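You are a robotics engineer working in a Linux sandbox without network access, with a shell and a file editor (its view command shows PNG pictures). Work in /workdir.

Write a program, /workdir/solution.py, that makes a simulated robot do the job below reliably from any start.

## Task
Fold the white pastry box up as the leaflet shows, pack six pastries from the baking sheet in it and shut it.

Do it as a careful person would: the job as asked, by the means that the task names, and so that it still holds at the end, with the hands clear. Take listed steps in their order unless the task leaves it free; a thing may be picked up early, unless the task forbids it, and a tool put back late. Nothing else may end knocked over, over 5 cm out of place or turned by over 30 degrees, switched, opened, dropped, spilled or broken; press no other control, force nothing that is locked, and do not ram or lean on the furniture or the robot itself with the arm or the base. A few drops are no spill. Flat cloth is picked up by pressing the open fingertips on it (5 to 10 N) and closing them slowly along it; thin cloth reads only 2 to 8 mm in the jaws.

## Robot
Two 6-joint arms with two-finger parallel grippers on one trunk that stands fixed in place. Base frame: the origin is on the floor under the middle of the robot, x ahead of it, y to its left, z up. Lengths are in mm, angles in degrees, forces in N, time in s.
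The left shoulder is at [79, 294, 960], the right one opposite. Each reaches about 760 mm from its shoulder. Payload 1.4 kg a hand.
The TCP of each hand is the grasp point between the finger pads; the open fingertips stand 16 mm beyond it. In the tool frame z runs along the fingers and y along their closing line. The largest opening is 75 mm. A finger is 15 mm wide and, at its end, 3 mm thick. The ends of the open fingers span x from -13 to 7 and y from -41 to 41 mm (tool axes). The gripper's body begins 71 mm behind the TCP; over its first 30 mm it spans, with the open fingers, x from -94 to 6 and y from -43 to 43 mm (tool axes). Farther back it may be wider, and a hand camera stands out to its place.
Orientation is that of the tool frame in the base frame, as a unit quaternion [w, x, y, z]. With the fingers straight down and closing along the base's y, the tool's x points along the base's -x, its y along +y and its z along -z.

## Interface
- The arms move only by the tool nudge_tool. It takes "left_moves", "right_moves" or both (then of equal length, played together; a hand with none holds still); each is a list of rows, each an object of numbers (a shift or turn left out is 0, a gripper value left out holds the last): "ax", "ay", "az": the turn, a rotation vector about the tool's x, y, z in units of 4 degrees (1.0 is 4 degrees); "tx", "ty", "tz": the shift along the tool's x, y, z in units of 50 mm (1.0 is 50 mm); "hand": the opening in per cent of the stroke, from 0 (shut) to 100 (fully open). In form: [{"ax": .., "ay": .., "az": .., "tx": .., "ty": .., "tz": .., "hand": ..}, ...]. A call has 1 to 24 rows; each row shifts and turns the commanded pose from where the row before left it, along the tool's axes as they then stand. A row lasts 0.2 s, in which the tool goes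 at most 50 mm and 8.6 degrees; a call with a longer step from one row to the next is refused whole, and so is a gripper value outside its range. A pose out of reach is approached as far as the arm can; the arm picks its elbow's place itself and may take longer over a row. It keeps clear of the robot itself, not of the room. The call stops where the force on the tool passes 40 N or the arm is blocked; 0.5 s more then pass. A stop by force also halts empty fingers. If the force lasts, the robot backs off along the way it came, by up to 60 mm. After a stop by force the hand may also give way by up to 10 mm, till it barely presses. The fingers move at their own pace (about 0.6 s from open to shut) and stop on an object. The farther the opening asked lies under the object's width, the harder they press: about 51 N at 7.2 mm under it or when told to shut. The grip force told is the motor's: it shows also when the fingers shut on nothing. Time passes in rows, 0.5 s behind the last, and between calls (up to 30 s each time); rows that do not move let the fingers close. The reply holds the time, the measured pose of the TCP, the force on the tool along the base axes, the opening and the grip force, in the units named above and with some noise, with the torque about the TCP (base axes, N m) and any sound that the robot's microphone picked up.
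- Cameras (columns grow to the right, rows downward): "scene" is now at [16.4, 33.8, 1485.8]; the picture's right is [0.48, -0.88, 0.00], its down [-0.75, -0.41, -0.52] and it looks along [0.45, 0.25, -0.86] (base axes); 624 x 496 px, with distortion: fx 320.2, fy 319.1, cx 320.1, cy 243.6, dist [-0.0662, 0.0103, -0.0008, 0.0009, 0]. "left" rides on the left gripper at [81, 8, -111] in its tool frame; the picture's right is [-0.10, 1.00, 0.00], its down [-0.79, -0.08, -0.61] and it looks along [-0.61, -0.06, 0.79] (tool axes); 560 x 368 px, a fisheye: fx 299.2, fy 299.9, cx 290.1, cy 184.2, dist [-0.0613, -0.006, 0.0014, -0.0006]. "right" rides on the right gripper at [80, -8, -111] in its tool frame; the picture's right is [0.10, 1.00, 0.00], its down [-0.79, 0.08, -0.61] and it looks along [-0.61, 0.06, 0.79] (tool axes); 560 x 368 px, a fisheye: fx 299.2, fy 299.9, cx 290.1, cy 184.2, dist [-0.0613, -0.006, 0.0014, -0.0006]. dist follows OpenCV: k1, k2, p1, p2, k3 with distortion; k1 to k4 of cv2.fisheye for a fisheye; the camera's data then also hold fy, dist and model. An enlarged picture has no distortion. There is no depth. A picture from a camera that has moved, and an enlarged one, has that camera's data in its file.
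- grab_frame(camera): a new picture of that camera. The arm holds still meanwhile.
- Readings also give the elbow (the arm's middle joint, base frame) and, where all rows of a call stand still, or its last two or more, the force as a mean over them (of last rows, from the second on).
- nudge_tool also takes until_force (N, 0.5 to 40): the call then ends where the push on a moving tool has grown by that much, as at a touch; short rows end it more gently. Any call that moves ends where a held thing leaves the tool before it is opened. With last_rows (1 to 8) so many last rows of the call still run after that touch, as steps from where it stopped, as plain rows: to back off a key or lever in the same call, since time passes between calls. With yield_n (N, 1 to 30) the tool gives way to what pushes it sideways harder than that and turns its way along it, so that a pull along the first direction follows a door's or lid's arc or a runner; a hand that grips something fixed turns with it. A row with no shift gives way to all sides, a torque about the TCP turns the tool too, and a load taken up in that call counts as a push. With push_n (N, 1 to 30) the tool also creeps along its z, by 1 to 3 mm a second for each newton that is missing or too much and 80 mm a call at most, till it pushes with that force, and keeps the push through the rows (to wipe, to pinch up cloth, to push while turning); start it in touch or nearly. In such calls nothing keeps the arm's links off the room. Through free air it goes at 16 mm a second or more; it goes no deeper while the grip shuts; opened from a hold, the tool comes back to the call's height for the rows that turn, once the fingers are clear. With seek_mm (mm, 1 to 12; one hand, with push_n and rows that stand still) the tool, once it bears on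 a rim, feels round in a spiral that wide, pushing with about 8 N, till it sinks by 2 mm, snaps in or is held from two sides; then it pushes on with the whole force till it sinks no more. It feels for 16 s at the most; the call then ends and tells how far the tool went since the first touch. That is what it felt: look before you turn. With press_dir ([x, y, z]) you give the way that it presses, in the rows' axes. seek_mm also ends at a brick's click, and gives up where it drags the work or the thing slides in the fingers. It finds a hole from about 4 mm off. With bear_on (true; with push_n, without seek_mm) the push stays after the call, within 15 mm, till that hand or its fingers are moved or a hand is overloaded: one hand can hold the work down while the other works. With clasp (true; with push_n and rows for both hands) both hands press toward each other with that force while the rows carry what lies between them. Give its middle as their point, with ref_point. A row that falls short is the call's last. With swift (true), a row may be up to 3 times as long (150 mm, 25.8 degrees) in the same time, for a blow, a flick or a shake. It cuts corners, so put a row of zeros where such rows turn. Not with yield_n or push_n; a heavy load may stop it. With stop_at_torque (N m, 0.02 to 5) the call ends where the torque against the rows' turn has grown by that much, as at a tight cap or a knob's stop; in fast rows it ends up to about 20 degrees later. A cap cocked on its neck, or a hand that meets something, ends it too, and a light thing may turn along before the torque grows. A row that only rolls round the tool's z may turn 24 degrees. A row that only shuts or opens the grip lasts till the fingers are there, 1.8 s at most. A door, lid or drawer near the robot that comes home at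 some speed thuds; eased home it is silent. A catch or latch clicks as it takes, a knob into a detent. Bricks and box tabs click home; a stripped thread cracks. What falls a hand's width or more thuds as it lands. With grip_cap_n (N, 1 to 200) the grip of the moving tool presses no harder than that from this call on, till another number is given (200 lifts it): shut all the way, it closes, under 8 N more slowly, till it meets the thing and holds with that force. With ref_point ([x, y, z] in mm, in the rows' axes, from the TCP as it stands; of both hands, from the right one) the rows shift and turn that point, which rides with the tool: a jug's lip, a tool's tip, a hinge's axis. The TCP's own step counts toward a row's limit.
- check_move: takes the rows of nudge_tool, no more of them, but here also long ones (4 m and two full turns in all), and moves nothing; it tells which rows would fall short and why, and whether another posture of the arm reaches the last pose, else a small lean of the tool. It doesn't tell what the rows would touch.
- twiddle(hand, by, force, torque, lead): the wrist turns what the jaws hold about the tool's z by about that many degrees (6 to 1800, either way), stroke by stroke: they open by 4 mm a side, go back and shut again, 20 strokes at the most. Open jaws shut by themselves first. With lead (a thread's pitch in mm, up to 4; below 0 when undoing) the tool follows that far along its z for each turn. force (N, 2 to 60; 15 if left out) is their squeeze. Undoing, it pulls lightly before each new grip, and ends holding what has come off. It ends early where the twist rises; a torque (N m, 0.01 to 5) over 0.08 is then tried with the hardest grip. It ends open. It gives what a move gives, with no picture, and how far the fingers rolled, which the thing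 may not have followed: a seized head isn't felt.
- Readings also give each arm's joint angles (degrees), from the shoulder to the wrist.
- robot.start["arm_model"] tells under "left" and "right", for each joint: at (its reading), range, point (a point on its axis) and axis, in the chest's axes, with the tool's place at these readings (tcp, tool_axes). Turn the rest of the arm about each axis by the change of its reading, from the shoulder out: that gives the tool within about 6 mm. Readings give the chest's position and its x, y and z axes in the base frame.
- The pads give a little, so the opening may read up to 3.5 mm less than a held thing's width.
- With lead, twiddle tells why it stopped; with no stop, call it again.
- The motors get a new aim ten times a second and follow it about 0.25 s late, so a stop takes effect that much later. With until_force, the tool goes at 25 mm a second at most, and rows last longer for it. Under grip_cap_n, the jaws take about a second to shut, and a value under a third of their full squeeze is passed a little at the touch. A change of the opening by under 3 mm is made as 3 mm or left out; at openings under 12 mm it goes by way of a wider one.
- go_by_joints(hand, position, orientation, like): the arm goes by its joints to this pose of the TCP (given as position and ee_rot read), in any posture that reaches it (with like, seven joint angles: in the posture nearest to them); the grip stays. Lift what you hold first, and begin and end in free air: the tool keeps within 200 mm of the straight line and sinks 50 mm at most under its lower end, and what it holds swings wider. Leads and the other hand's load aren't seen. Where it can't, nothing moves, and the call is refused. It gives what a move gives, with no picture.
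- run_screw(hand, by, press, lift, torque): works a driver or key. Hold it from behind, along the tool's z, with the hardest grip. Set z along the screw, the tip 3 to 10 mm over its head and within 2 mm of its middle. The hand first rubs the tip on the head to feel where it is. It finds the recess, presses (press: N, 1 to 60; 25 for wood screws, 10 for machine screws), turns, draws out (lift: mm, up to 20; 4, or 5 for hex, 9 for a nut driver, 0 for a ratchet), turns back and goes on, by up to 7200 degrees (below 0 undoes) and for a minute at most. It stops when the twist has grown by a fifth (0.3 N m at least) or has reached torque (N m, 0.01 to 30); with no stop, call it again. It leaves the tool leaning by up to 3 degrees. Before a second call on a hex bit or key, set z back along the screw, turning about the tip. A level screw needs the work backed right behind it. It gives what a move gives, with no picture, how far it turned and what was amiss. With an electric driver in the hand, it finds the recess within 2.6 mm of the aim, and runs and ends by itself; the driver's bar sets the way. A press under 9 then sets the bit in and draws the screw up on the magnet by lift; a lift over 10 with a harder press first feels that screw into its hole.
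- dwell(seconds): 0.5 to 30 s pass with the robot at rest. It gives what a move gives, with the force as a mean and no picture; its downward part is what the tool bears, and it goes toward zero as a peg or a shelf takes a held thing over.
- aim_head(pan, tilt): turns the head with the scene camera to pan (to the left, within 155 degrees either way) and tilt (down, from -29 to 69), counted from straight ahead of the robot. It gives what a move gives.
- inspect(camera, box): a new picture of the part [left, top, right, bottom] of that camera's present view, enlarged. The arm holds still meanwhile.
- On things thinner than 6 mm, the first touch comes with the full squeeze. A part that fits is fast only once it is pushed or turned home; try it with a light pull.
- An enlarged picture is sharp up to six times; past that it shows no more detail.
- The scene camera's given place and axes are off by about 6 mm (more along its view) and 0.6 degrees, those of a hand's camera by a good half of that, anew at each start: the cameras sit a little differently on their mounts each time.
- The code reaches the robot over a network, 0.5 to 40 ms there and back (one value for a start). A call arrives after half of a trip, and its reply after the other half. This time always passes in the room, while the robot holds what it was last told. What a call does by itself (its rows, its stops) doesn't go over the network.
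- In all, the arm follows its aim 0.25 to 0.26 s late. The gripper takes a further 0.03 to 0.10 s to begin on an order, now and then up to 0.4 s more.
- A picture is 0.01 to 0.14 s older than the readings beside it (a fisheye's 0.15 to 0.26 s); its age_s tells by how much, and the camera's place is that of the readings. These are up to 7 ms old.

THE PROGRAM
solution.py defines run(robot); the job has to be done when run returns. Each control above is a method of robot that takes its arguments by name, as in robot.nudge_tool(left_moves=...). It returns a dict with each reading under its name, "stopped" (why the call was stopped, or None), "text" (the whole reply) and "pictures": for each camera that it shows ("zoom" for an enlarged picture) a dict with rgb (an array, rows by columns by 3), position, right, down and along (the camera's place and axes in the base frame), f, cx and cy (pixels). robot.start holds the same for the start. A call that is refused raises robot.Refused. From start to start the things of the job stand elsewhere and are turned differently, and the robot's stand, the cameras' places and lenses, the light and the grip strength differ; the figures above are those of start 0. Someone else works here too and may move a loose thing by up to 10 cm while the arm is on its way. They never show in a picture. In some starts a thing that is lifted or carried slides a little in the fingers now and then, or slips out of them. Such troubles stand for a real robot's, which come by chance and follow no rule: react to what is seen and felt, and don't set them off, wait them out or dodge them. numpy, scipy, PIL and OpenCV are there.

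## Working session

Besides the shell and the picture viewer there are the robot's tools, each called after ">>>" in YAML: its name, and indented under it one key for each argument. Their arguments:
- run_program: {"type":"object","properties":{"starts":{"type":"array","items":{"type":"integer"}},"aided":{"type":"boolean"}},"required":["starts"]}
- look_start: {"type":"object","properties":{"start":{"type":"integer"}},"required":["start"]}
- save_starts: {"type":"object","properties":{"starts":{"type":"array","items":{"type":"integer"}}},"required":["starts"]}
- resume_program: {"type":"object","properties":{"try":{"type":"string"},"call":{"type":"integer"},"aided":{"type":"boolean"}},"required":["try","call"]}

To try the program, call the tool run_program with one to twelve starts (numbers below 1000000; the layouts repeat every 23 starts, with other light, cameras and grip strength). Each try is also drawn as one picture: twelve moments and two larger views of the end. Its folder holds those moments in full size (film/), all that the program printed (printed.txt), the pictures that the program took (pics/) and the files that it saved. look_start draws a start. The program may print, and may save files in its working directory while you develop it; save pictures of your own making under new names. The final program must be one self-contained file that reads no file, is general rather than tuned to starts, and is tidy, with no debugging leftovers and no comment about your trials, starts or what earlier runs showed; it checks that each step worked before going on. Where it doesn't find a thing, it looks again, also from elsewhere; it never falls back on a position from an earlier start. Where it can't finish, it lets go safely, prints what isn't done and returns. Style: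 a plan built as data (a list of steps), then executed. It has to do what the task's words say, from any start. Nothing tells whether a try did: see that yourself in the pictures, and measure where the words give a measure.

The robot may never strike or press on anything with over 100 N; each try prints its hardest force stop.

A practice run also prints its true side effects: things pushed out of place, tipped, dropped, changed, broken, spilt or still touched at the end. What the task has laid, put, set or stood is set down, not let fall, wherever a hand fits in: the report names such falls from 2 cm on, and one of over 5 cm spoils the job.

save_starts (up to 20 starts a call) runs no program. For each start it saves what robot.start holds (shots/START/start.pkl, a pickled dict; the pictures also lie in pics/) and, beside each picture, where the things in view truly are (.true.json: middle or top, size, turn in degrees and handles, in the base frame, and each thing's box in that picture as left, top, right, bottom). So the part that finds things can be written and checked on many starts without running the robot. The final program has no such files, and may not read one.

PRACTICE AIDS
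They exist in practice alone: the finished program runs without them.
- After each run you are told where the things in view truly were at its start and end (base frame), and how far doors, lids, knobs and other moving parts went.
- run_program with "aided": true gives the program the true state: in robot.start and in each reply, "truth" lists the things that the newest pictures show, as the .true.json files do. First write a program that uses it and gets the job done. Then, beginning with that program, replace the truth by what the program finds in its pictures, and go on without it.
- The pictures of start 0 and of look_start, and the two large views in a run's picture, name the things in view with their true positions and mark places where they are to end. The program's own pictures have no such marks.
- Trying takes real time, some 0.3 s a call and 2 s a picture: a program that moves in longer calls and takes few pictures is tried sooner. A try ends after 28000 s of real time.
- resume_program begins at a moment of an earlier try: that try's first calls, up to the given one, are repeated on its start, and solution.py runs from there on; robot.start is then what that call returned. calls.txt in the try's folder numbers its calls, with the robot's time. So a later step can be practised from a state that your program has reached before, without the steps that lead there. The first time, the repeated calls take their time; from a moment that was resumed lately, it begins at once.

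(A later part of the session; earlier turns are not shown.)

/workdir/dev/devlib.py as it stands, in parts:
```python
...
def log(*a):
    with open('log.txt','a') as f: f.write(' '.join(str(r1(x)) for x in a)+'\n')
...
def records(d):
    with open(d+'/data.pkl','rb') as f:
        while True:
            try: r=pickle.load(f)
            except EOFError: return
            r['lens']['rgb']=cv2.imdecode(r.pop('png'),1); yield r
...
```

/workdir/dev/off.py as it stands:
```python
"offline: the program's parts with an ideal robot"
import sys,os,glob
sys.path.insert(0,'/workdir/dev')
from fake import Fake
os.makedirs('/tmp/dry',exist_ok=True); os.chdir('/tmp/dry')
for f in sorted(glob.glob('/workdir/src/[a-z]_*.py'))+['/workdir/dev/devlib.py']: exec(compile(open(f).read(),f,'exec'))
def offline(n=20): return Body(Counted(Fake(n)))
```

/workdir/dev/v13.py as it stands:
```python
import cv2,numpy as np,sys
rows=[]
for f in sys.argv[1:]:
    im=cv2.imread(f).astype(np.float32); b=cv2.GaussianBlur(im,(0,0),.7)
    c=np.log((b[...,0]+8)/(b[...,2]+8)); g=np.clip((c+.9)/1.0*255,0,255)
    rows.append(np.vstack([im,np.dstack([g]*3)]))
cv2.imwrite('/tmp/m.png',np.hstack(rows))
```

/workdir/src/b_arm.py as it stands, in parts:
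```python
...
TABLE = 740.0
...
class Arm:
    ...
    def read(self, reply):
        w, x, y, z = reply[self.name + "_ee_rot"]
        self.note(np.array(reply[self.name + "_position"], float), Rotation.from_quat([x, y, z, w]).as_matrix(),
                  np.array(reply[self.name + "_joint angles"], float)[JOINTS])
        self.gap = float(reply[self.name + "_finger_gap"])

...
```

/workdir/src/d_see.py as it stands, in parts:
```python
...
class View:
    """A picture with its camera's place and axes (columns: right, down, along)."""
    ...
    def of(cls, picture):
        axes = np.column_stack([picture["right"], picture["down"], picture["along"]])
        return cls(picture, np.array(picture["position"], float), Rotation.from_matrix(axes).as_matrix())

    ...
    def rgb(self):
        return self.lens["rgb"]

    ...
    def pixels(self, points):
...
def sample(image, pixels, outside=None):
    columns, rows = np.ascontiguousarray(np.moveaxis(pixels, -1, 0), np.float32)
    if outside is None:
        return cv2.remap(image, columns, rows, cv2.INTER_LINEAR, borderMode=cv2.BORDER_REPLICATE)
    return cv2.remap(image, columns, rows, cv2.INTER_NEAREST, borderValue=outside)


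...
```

View /tmp/m.png

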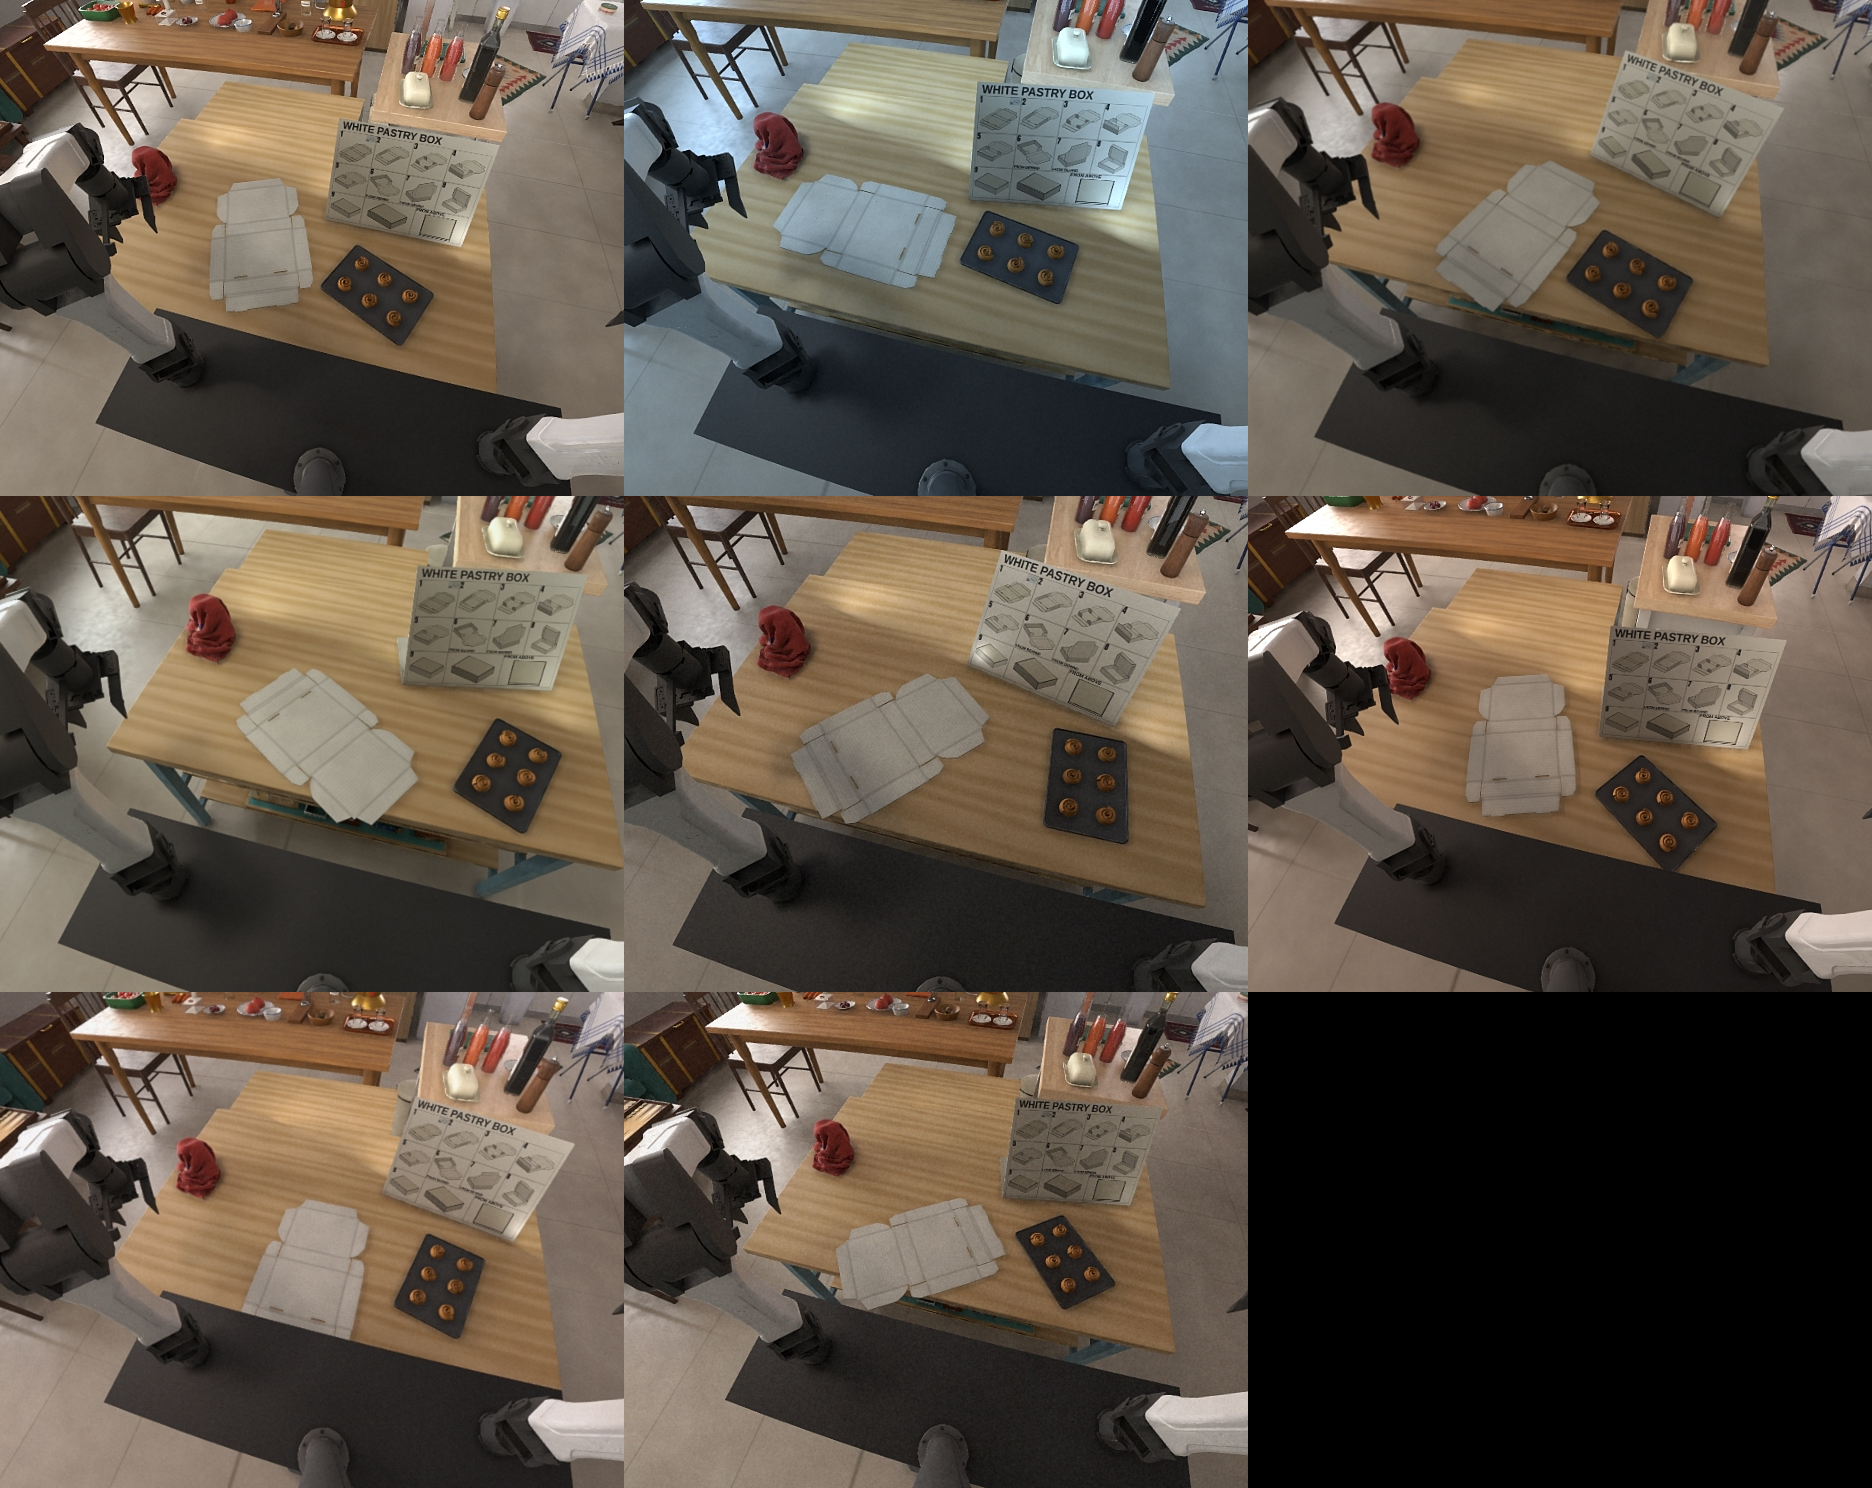

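```bash
cd /workdir; cat > dev/v15.py <<'EOF'
exec(open('/workdir/dev/off.py').read())
tiles=[]
for s in (8,10,11,17,22):
    R=list(records(f'/workdir/runs/059_start{s}')); v=View.of(R[0]['lens'])
    xs=np.arange(900,130,-4.); ys=np.arange(760,-540,-4.)
    P=np.stack([*np.meshgrid(xs,ys,indexing='ij'),np.full((len(xs),len(ys)),TABLE)],-1)
    im=sample(cv2.GaussianBlur(v.rgb.astype(np.float32),(0,0),.8),v.pixels(P))
    L=np.log(im+8); c=L[...,2]-L[...,0]; h=L[...,1]-(L[...,0]*.62+L[...,2]*.38)
    g=lambda a,lo,hi:np.dstack([np.clip((a-lo)/(hi-lo)*255,0,255)]*3)
    tiles.append(np.vstack([im,g(c,-1.1,.3),g(h,-.35,.2),g(L[...,2],3,5.3)]))
    print(s,np.percentile(c[60:130,60:200],[10,30,50,70,90]).round(2)*100)
cv2.imwrite('/tmp/m.png',np.hstack(tiles)[...,::-1])
EOF
python3 dev/v15.py; ls runs/042_start20/pics | head -8; ls runs/058_start20/pics | head -5; cat runs/042_start20/pics/$(ls runs/042_start20/pics | grep zoom.json | head -1) | head -c 600
```

```text
8 [-23.   9.  19.  19.  21.]
10 [-57. -51. -14. -13. -12.]
11 [-56. -50. -14. -13. -13.]
17 [-60. -56. -53. -16. -15.]
22 [-59. -54. -44. -16. -15.]
141_zoom.json
141_zoom.png
151_zoom.json
151_zoom.png
156_zoom.json
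156_zoom.png
165_zoom.json
165_zoom.png
436_zoom.json
436_zoom.png
446_zoom.json
446_zoom.png
447_zoom.json
{"position": [21.2, 18.1, 1484.5], "right": [0.2593, -0.9658, 0.0], "down": [-0.8363, -0.2245, -0.5002], "along": [0.4831, 0.1297, -0.8659], "f": 818.8, "cx": 475.4, "cy": 254.9, "age_s": 0.105}[ WARN:0@0.374] global loadsave.cpp:1063 imwrite_ Unsupported depth image for selected encoder is fallbacked to CV_8U.
```

View /tmp/m.png

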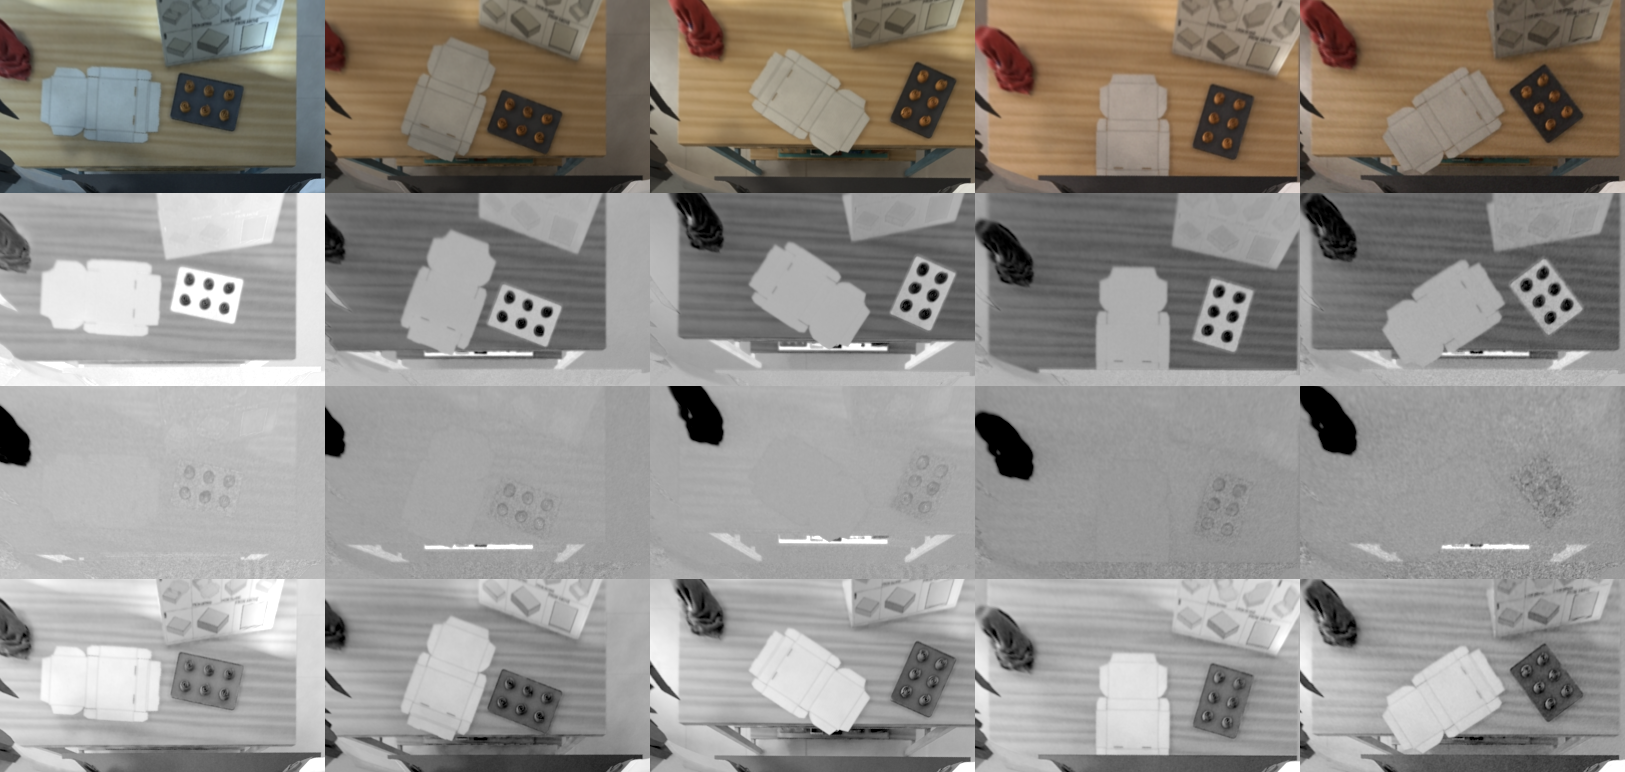

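```bash
cd /workdir; grep -h "^\[" runs/042_start20/log.txt | cut -c1-60 | head -40 | awk '{printf "%s %s %s %s | ",$1,$3,$4,$5}'; ls runs/042_start20/pics | grep png | tr '\n' ' '; ls runs/048_start20/pics | grep png | tr '\n' ' '; python3 dev/v13.py runs/042_start20/pics/206_zoom.png runs/042_start20/pics/219_zoom.png runs/048_start20/pics/381_zoom.png
```

```text
[121 bent: [402.9 293. | [126 r: [404.4 292.8 | [133 bent: [403.3 286.6 | [141 sides: [397.4 247.1 | [142 right back ear: | [154 twisted: [397.5 247.9 | [157 right front ear: | [170 twisted: [401.8 248.1 | [173 left back ear: | [181 twisted: [403.1 247.4 | [184 left front ear: | [198 twisted: [401.6 247.1 | [206 ears: [402.5 247.6 | [219 front: [418.8 250.3 | [226 roll: [418.8 250.3 | [228 roll: [418.8 250.3 | [230 roll: [418.8 250.3 | [232 roll: [418.8 250.3 | [234 roll: [418.8 250.3 | [236 roll: [418.8 250.3 | [238 roll: [418.8 250.3 | [240 roll: [418.8 250.1 | [242 roll: [418.8 249.9 | [244 roll: [418.8 249.9 | [246 squeezed: [418.8 250.1 | [248 pushed: [418.8 250.1 | [250 pushed: [418.8 250.1 | [252 pushed: [418.8 250.1 | [261 rolled: [418.9 250. | 141_zoom.png 151_zoom.png 156_zoom.png 165_zoom.png 171_zoom.png 172_zoom.png 173_zoom.png 174_zoom.png 188_zoom.png 192_zoom.png 207_zoom.png 210_zoom.png 219_zoom.png 222_zoom.png 238_zoom.png 246_zoom.png 247_zoom.png 260_zoom.png 261_zoom.png 268_zoom.png 271_zoom.png 273_zoom.png 275_zoom.png 277_zoom.png 279_zoom.png 281_zoom.png 283_zoom.png 285_zoom.png 287_zoom.png 289_zoom.png 291_zoom.png 293_zoom.png 295_zoom.png 303_zoom.png 304_zoom.png 305_zoom.png 343_zoom.png 352_zoom.png 359_zoom.png 366_zoom.png 367_zoom.png 368_zoom.png 377_zoom.png 378_zoom.png 379_zoom.png 387_zoom.png 393_zoom.png 394_zoom.png 395_zoom.png 404_zoom.png 405_zoom.png 406_zoom.png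 414_zoom.png 420_zoom.png 421_zoom.png 422_zoom.png 432_zoom.png 433_zoom.png 434_zoom.png [ WARN:0@0.007] global loadsave.cpp:275 findDecoder imread_('runs/042_start20/pics/206_zoom.png'): can't open/read file: check file path/integrity
Traceback (most recent call last):
  File "/workdir/dev/v13.py", line 4, in <module>
    im=cv2.imread(f).astype(np.float32); b=cv2.GaussianBlur(im,(0,0),.7)
       ^^^^^^^^^^^^^^^^^^^^
AttributeError: 'NoneType' object has no attribute 'astype'
```

View /tmp/m.png

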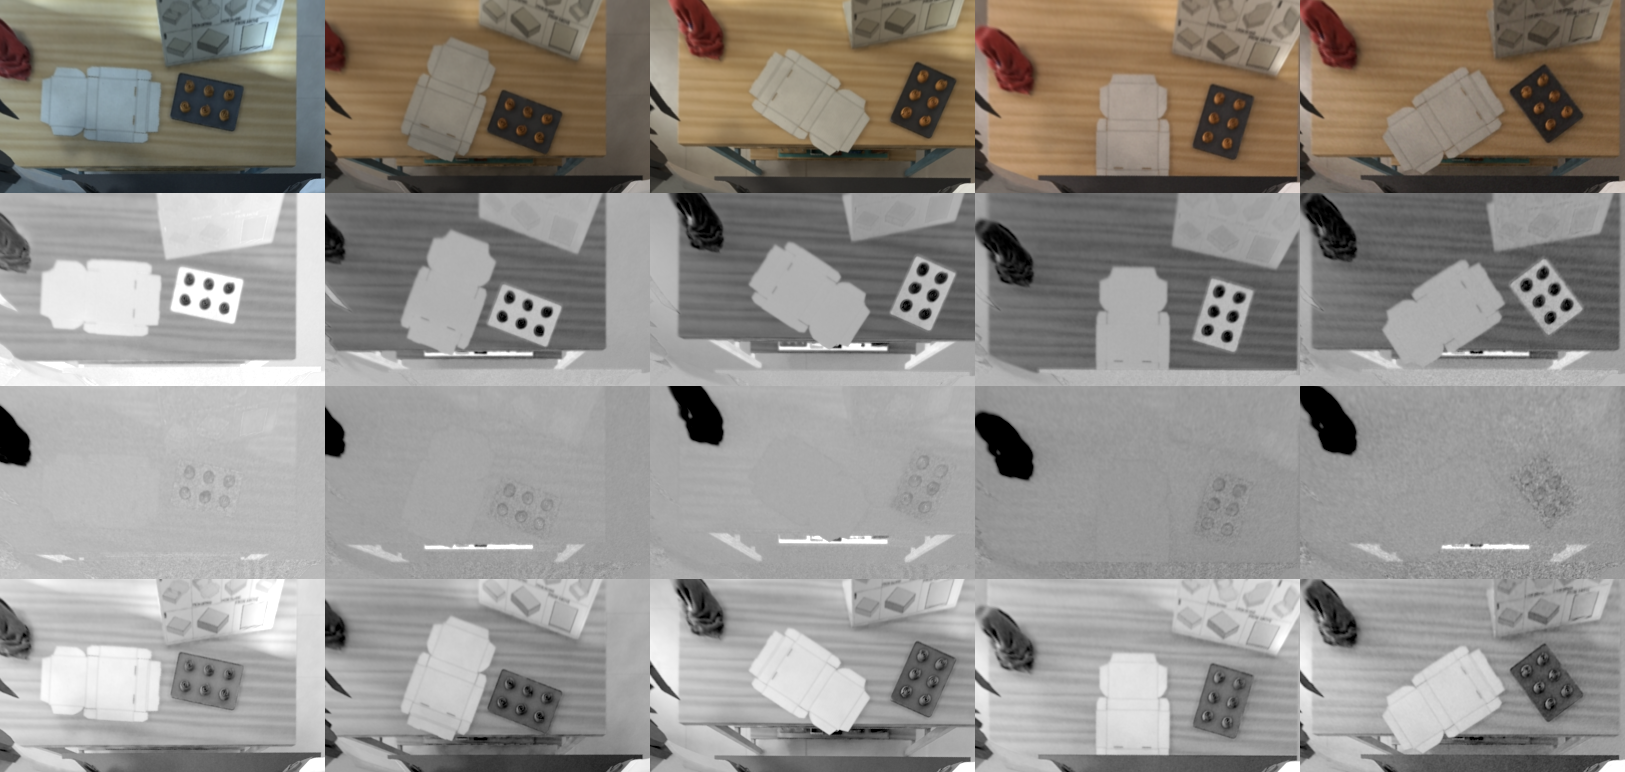

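```bash
cd /workdir; python3 dev/v13.py runs/042_start20/pics/246_zoom.png runs/042_start20/pics/260_zoom.png runs/048_start20/pics/432_zoom.png 2>&1 | grep -v WARN
```

```text
(no output)
```

View /tmp/m.png

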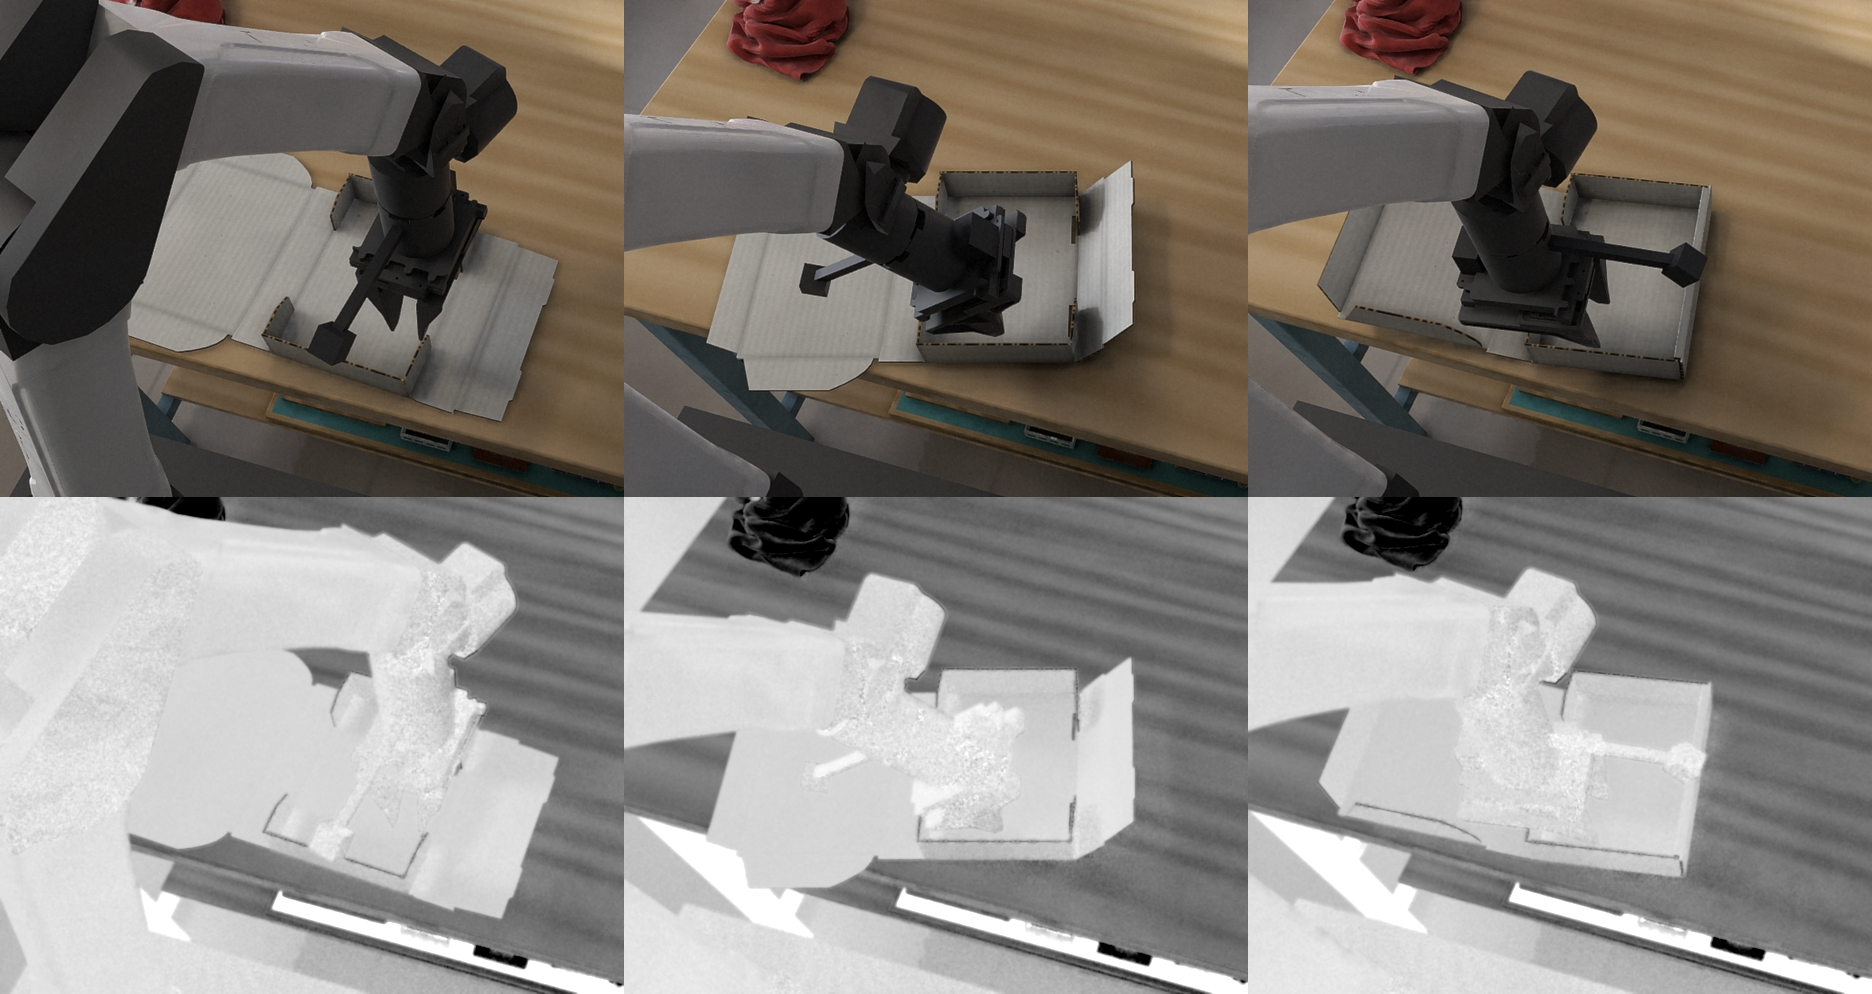

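```bash
cd /workdir; for r in 030 031 032 033 034; do echo == $r; grep -E "lever|side|take|gap" runs/${r}_*/log.txt | cut -c1-150 | head -14; done 2>/dev/null | head -60; grep -h "prise(" dev/*.py runs/03*/solution.py 2>/dev/null | sort | uniq | head; ls runs/034_start20
```

```text
== 030
TEST left side left
lift 80.3 gap 35.5 grip 0.0 load [ -1.   49.   22.  -20.4  -7.1   3.9] {'left side': 15.4} ([400.0, 192.0, 741.0], -70.0, 0)
away 82.9 gap 60.0 grip 0.1 load [ 3.4 -1.6  5.5 -0.6 -1.5  0.7] {'left side': 15.4} ([400.0, 192.0, 742.0], -70.0, 0)
lift 91.1 gap 48.8 grip 0.0 load [  3.5  36.9  13.6 -14.7  -6.6   3.3] {'left side': 51.1} ([402.0, 190.0, 741.0], -70.0, 0)
away 93.7 gap 70.9 grip 0.0 load [ 1.6  0.7  3.8  0.1 -1.4  0.5] {'left side': 21.2} ([402.0, 190.0, 742.0], -70.0, 0)
lift 101.7 gap 47.1 grip 1.7 load [  4.5  42.2  10.2 -14.1  -5.1   3.2] {'left side': 70.3} ([402.0, 191.0, 741.0], -70.0, 0)
away 104.3 gap 69.3 grip 0.1 load [ 2.9  1.   0.3  0.1 -1.5  0.7] {'left side': 32.4} ([402.0, 191.0, 742.0], -70.0, 0)
pinch 111.6 gap 2.5 grip 29.4 load [-2.9  0.4 -9.   0.3  3.3 -0.7] {'left side': 41.9} ([403.0, 192.0, 742.0], -70.0, 0)
over 110 115.2 gap 2.5 grip 29.2 load [ 3.4  5.7  4.4 -2.3 -0.7  1.4] {'left side': 108.2} ([383.0, 263.0, 742.0], -70.0, 0)
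away 119.7 gap 59.7 grip 0.1 load [-1.3 -2.8  7.  -0.5  0.8 -0.2] {'left side': 53.5} ([382.0, 262.0, 742.0], -70.0, 0)
pinch 125.5 gap 2.5 grip 25.5 load [-1.2 -5.5 -7.8  1.4  0.5 -0.6] {'left side': 52.6} ([382.0, 261.0, 742.0], -70.0, 0)
over 110 128.3 gap 2.5 grip 25.5 load [ 1.9  3.5  6.1 -2.7 -1.   0.7] {'left side': 108.6} ([382.0, 262.0, 742.0], -70.0, 0)
away 132.8 gap 59.9 grip 0.1 load [ 0.6  0.6  8.  -1.   0.6 -0.1] {'left side': 56.2} ([381.0, 263.0, 742.0], -70.0, 0)
pinch 138.3 gap 2.3 grip 24.2 load [-1.  -3.4 -4.6  0.8  0.5 -0.5] {'left side': 55.5} ([381.0, 262.0, 742.0], -70.0, 0)
== 031
[52 84s] right side: [408.  236.9 -72.4] tilt 0 
[60 98s] right side: [408.2 235.6 -72.4] tilt 0 rs=9
[68 108s] right side: [409.  239.4 -72.8] tilt 0 rs=10
[76 119s] right side: [409.4 239.7 -73. ] tilt 0 rs=22
== 032
== 033
  lever 0.0 back 8.5 gap 47.3 exp [-3.1 51.6] [-1.5 -2.3  1.7]
    45.0 gap 39.7 exp [35.1 48.6] [-3.6 -2.5 -0.4] [ -2.1   6.1 -18. ]
  lever 10.7 back 25.64938846897018 gap 67.5 exp [ 0. 68.] [-0.5  1.4  1. ]
    35.7 gap 58.7 exp [15.6 64.8] [0.8 0.4 1.1] [ -1.5   4.2 -16.7]
    55.7 gap 52.1 exp [28.1 60.2] [ 0.3 -0.2  0.1] [ -1.7   4.4 -15.7]
    75.7 gap 42.4 exp [41.1 53.9] [-0.2 -1.9 -1.5] [ -1.8   5.3 -14.6]
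  lever 23.6 back 28.504766355867467 gap 66.3 exp [ 0. 68.] [-2.3  0.8  0.9]
    48.6 gap 55.3 exp [14.3 62.9] [-0.4 -0.1  0.4] [ -1.6   4.6 -16.1]
    73.6 gap 46.0 exp [28.3 54.8] [-0.1 -1.3  0.1] [ -1.8   4.8 -15.4]
    98.6 gap 35.9 exp [42. 44.] [ 0.6 -2.4  0.2] [ -1.8   5.3 -14.6]
== 034
[43 70s] left side: [404.7 185.  -71.4] tilt 0 
  lever 0.0 back 8.5 gap 52.4 exp [-3.1 51.6] [-2.8  0.9 -0.1]
    gap 45.8 exp [30.7 49.1] [-3.4  1.   0.7] [ -0.2   0.4 -16.8]
[53 85s] left side: [404.8 185.5 -71.3] tilt 0 ls=9
  lever 9.3 back 25.46651862286661 gap 66.1 exp [ 0. 68.] [-2.4  1.3  0.3]
    gap 51.9 exp [38. 56.] [-4.1  5.9  1.1] [  0.2  -0.5 -16.3]
[63 98s] left side: [405.6 185.  -71.2] tilt 0 ls=30
  take (Grasp(name='left side', length=43.1, side=-1, along=0, slant=0, depth=14.0), 35)
[79 131s] right side: [410.1 275.9 -92.2] tilt 0 ls=82
  lever 0.6 back 8.5 gap 47.7 exp [-3.1 51.6] [-3.7 -0.4  0.6]
    gap 39.0 exp [30.7 49.1] [-3.4  0.7 -1.2] [ -0.6   1.  -16.5]
[89 146s] right side: [410.5 275.9 -92.1] tilt 0 rs=10 ls=82
  lever 10.4 back 25.608069607943065 gap 65.4 exp [ 0. 68.] [-0.9  0.6  0.3]
    gap 47.3 exp [37.8 55.7] [-0.3 -3.8 -0.8] [ -0.4   1.8 -16.1]
    def prise(self, name, hinge, edge, enough):
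    def prise(self, name, length, enough):
    job.prise('inner wall','wall top',(0,-166.8,1.4),17); save('levered',job)
    n='left side'; job.prise(n,43.1,18)
    n='right side'; job.prise(n,43.1,18)
calls.txt
ck_A.pkl
film
film.png
log.txt
pics
printed.txt
solution.py
```

```bash
cd /workdir; sed -E "s/ (rs|ls|rfe|rbe|lfe|lbe)\??=-?[0-9.]+//g" runs/042_start20/log.txt | sed -n '/front:/,$p' | cut -c1-150; grep -E "take|tip|hold|roll \(" runs/042_start20/log.txt runs/043_start20/log.txt runs/048_start20/log.txt | cut -d: -f2- | cut -c1-130
```

```text
[219 448s] front: [418.8 250.3  14.7] tilt 0 fw=51
CHECKPOINT front call 219
  roll (-25, 1, -30)
  hold ((0, 35), 20, -70, -90) [-1.8  1.3  0.5] F [ -0.8   0.3 -18.7]
   (75, 3, 2, 15, 1.5) gain 1.0 miss [4.7 2.2 7.4] F [ 0.2  2.1 -0.8] gap 61.9 62
[226 463s]  roll: [418.8 250.3  14.7] tilt 0 iw=2 wt=3 fw=80
   (88, 10, 8, 15, 3.5) gain 1.1 miss [4.4 2.4 6.3] F [ 0.   4.6 -1.6] gap 61.8 62
[228 464s]  roll: [418.8 250.3  14.7] tilt 0 iw=8 wt=10 fw=91
   (89, 25, 13, 17, 5) gain 1.3 miss [4.5 1.4 7.5] F [ 0.4  6.3 -4.7] gap 61.8 62
[230 465s]  roll: [418.8 250.3  14.7] tilt 0 iw=12 wt=23 fw=91
   (90, 44, 13, 20, 6) gain 1.4 miss [4.3 6.7 2.7] F [-1.6  3.  -5.4] gap 61.9 62
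[232 466s]  roll: [418.8 250.3  14.7] tilt 0 iw=13 wt=52 fw=91
   (90, 62, 15, 23, 7.5) gain 1.2 miss [ 2.   3.1 -5.4] F [-2.   0.1 -5.8] gap 62.1 62
[234 468s]  roll: [418.8 250.3  14.7] tilt 0 iw=12 wt=83 fw=90
   (90, 80, 18, 23, 10) gain 1.0 miss [-1.1 -3.5 -5.5] F [-0.8 -0.1 -8.5] gap 62.3 62
[236 469s]  roll: [418.8 250.3  14.7] tilt 0 iw=18 wt=98 fw=90
   (90, 92, 26, 20, 12) gain 0.9 miss [ -4.6  -6.5 -13.2] F [-0.7  0.1 -8.8] gap 44.5 42.3
[238 470s]  roll: [418.8 250.3  14.7] tilt 0 iw=52 wt=98 fw=90
   (90, 94, 42, 16, 11) gain 0.9 miss [ -9.   -1.8 -13.7] F [-0.5 -0.2 -7.6] gap 28.7 28.7
[240 471s]  roll: [418.8 250.1  14.9] tilt 0 iw=59 wt=97 fw=90
   (90, 92, 62, 8, 6) gain 0.9 miss [ -8.8   2.  -10.9] F [ 0.  -1.5 -3.3] gap 23.8 21.3
[242 472s]  roll: [418.8 249.9  14.9] tilt 0 iw=62 wt=96 fw=88
   (90, 90, 90, 0, 2) gain 0.9 miss [-7.8  5.6 -8.4] F [ 1.7 -1.  -0.4] gap 23.6 9.7
[244 474s]  roll: [418.8 249.9  14.9] tilt 0 iw=65 wt=94 fw=88
[246 476s]  squeezed: [418.8 250.1  14.9] tilt 0 iw=110 wt=70 fw=90
8.4 [-7.2 -3.  -8. ]
25 20 8.7 [-3.2  4.   1.6] [  0.5  -0.  -20.3] 26.1
[248 478s]  pushed: [418.8 250.1  14.9] tilt 0 iw=109 wt=71 fw=90
SOUND ['heard: click, click']
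14 20 9.1 [-2.7  4.4  1.3] [  0.6   0.1 -20.2] 13.2
[250 479s]  pushed: [418.8 250.1  14.9] tilt 0 iw=100 wt=80 fw=90
200 0 8.6 [-0.4  0.5 -1.3] [ 0.2 -0.3  0.4] 57.7
[252 482s]  pushed: [418.8 250.1  14.9] tilt 0 iw=100 wt=81 fw=90
[261 497s] rolled: [418.9 250.   14.7] tilt 0 iw=99 wt=80 fw=89
CHECKPOINT rolled call 261
  take (Grasp(name='right side', length=43.1, side=1, along=0, slant=0, depth=14.0), 89)
  take (Grasp(name='left side', length=43.1, side=-1, along=0, slant=0, depth=14.0), 89)
  hold ((0, -155), 30, 0, 0) [-3.3  3.4  4.5] F [  0.9   0.8 -10.8]
  hold ((-80, -155), 30, 0, -90) [-2.2  1.7  5.5] F [  2.    2.  -12.7]
  hold ((80, -155), 30, 70, 180) [-1.5  1.8  3.4] F [ 0.4  0.1 -9.9]
  tip ('left side', 38, 56)
  roll (-25, 1, -30)
  hold ((0, 35), 20, -70, -90) [-1.8  1.3  0.5] F [ -0.8   0.3 -18.7]
  take (Grasp(name='left side', length=43.1, side=1, along=0, slant=0, depth=14.0), 89.9)
  tip ('left side', 38, 56)
  take (Grasp(name='right side', length=43.1, side=1, along=0, slant=0, depth=14.0), 90.0)
  take (Grasp(name='lid flap', length=35.1, side=-1, along=0, slant=35, depth=12), 25)
[299 557s]  taken: [419.3 244.1  11.3] tilt 0 iw?=99 wt?=80 fw?=89 rfe?=90 rs?=90 lfe?=90 ls=90 bw=18 lbe=88 lf=19 rbe=88
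  take (Grasp(name='right side', length=43.1, side=1, along=0, slant=0, depth=14.0), 90.0)
  take (Grasp(name='right lid wing', length=35.1, side=1, along=0, slant=-20, depth=12), 36)
[334 602s]  taken: [383.3 351.  -90.3] tilt 3 iw?=99 wt?=80 fw?=89 rfe?=90 rs=90 lfe?=90 ls?=90 bw=15 lbe=88 lf=81 rbe=88 rlw=17
  take (Grasp(name='left side', length=43.1, side=-1, along=0, slant=0, depth=14.0), 89.7)
  take (Grasp(name='left lid wing', length=35.1, side=-1, along=0, slant=20, depth=12), 36)
[369 640s]  taken: [375.4 247.2 -89.7] tilt 4 iw?=99 wt?=80 fw?=89 rfe?=90 rs?=90 lfe?=90 ls=90 bw=15 lbe=88 llw=29 lf=81 rbe=88 r
  take (Grasp(name='left side', length=43.1, side=-1, along=0, slant=0, depth=14.0), 89.7)
  tip ('left side', 38, 56)
  take (Grasp(name='left side', length=43.1, side=1, along=0, slant=0, depth=14.0), 89)
  take (Grasp(name='right side', length=43.1, side=1, along=0, slant=0, depth=14.0), 90.0)
  take (Grasp(name='lid flap', length=35.1, side=-1, along=0, slant=20, depth=12), 25)
  take (Grasp(name='right side', length=43.1, side=1, along=0, slant=0, depth=14.0), 90.0)
  take (Grasp(name='right lid wing', length=35.1, side=1, along=0, slant=-20, depth=12), 36)
  take (Grasp(name='left side', length=43.1, side=-1, along=0, slant=0, depth=14.0), 89.7)
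  take (Grasp(name='left lid wing', length=35.1, side=-1, along=0, slant=20, depth=12), 36)
  take (Grasp(name='left side', length=43.1, side=-1, along=0, slant=0, depth=14.0), 89.7)
```

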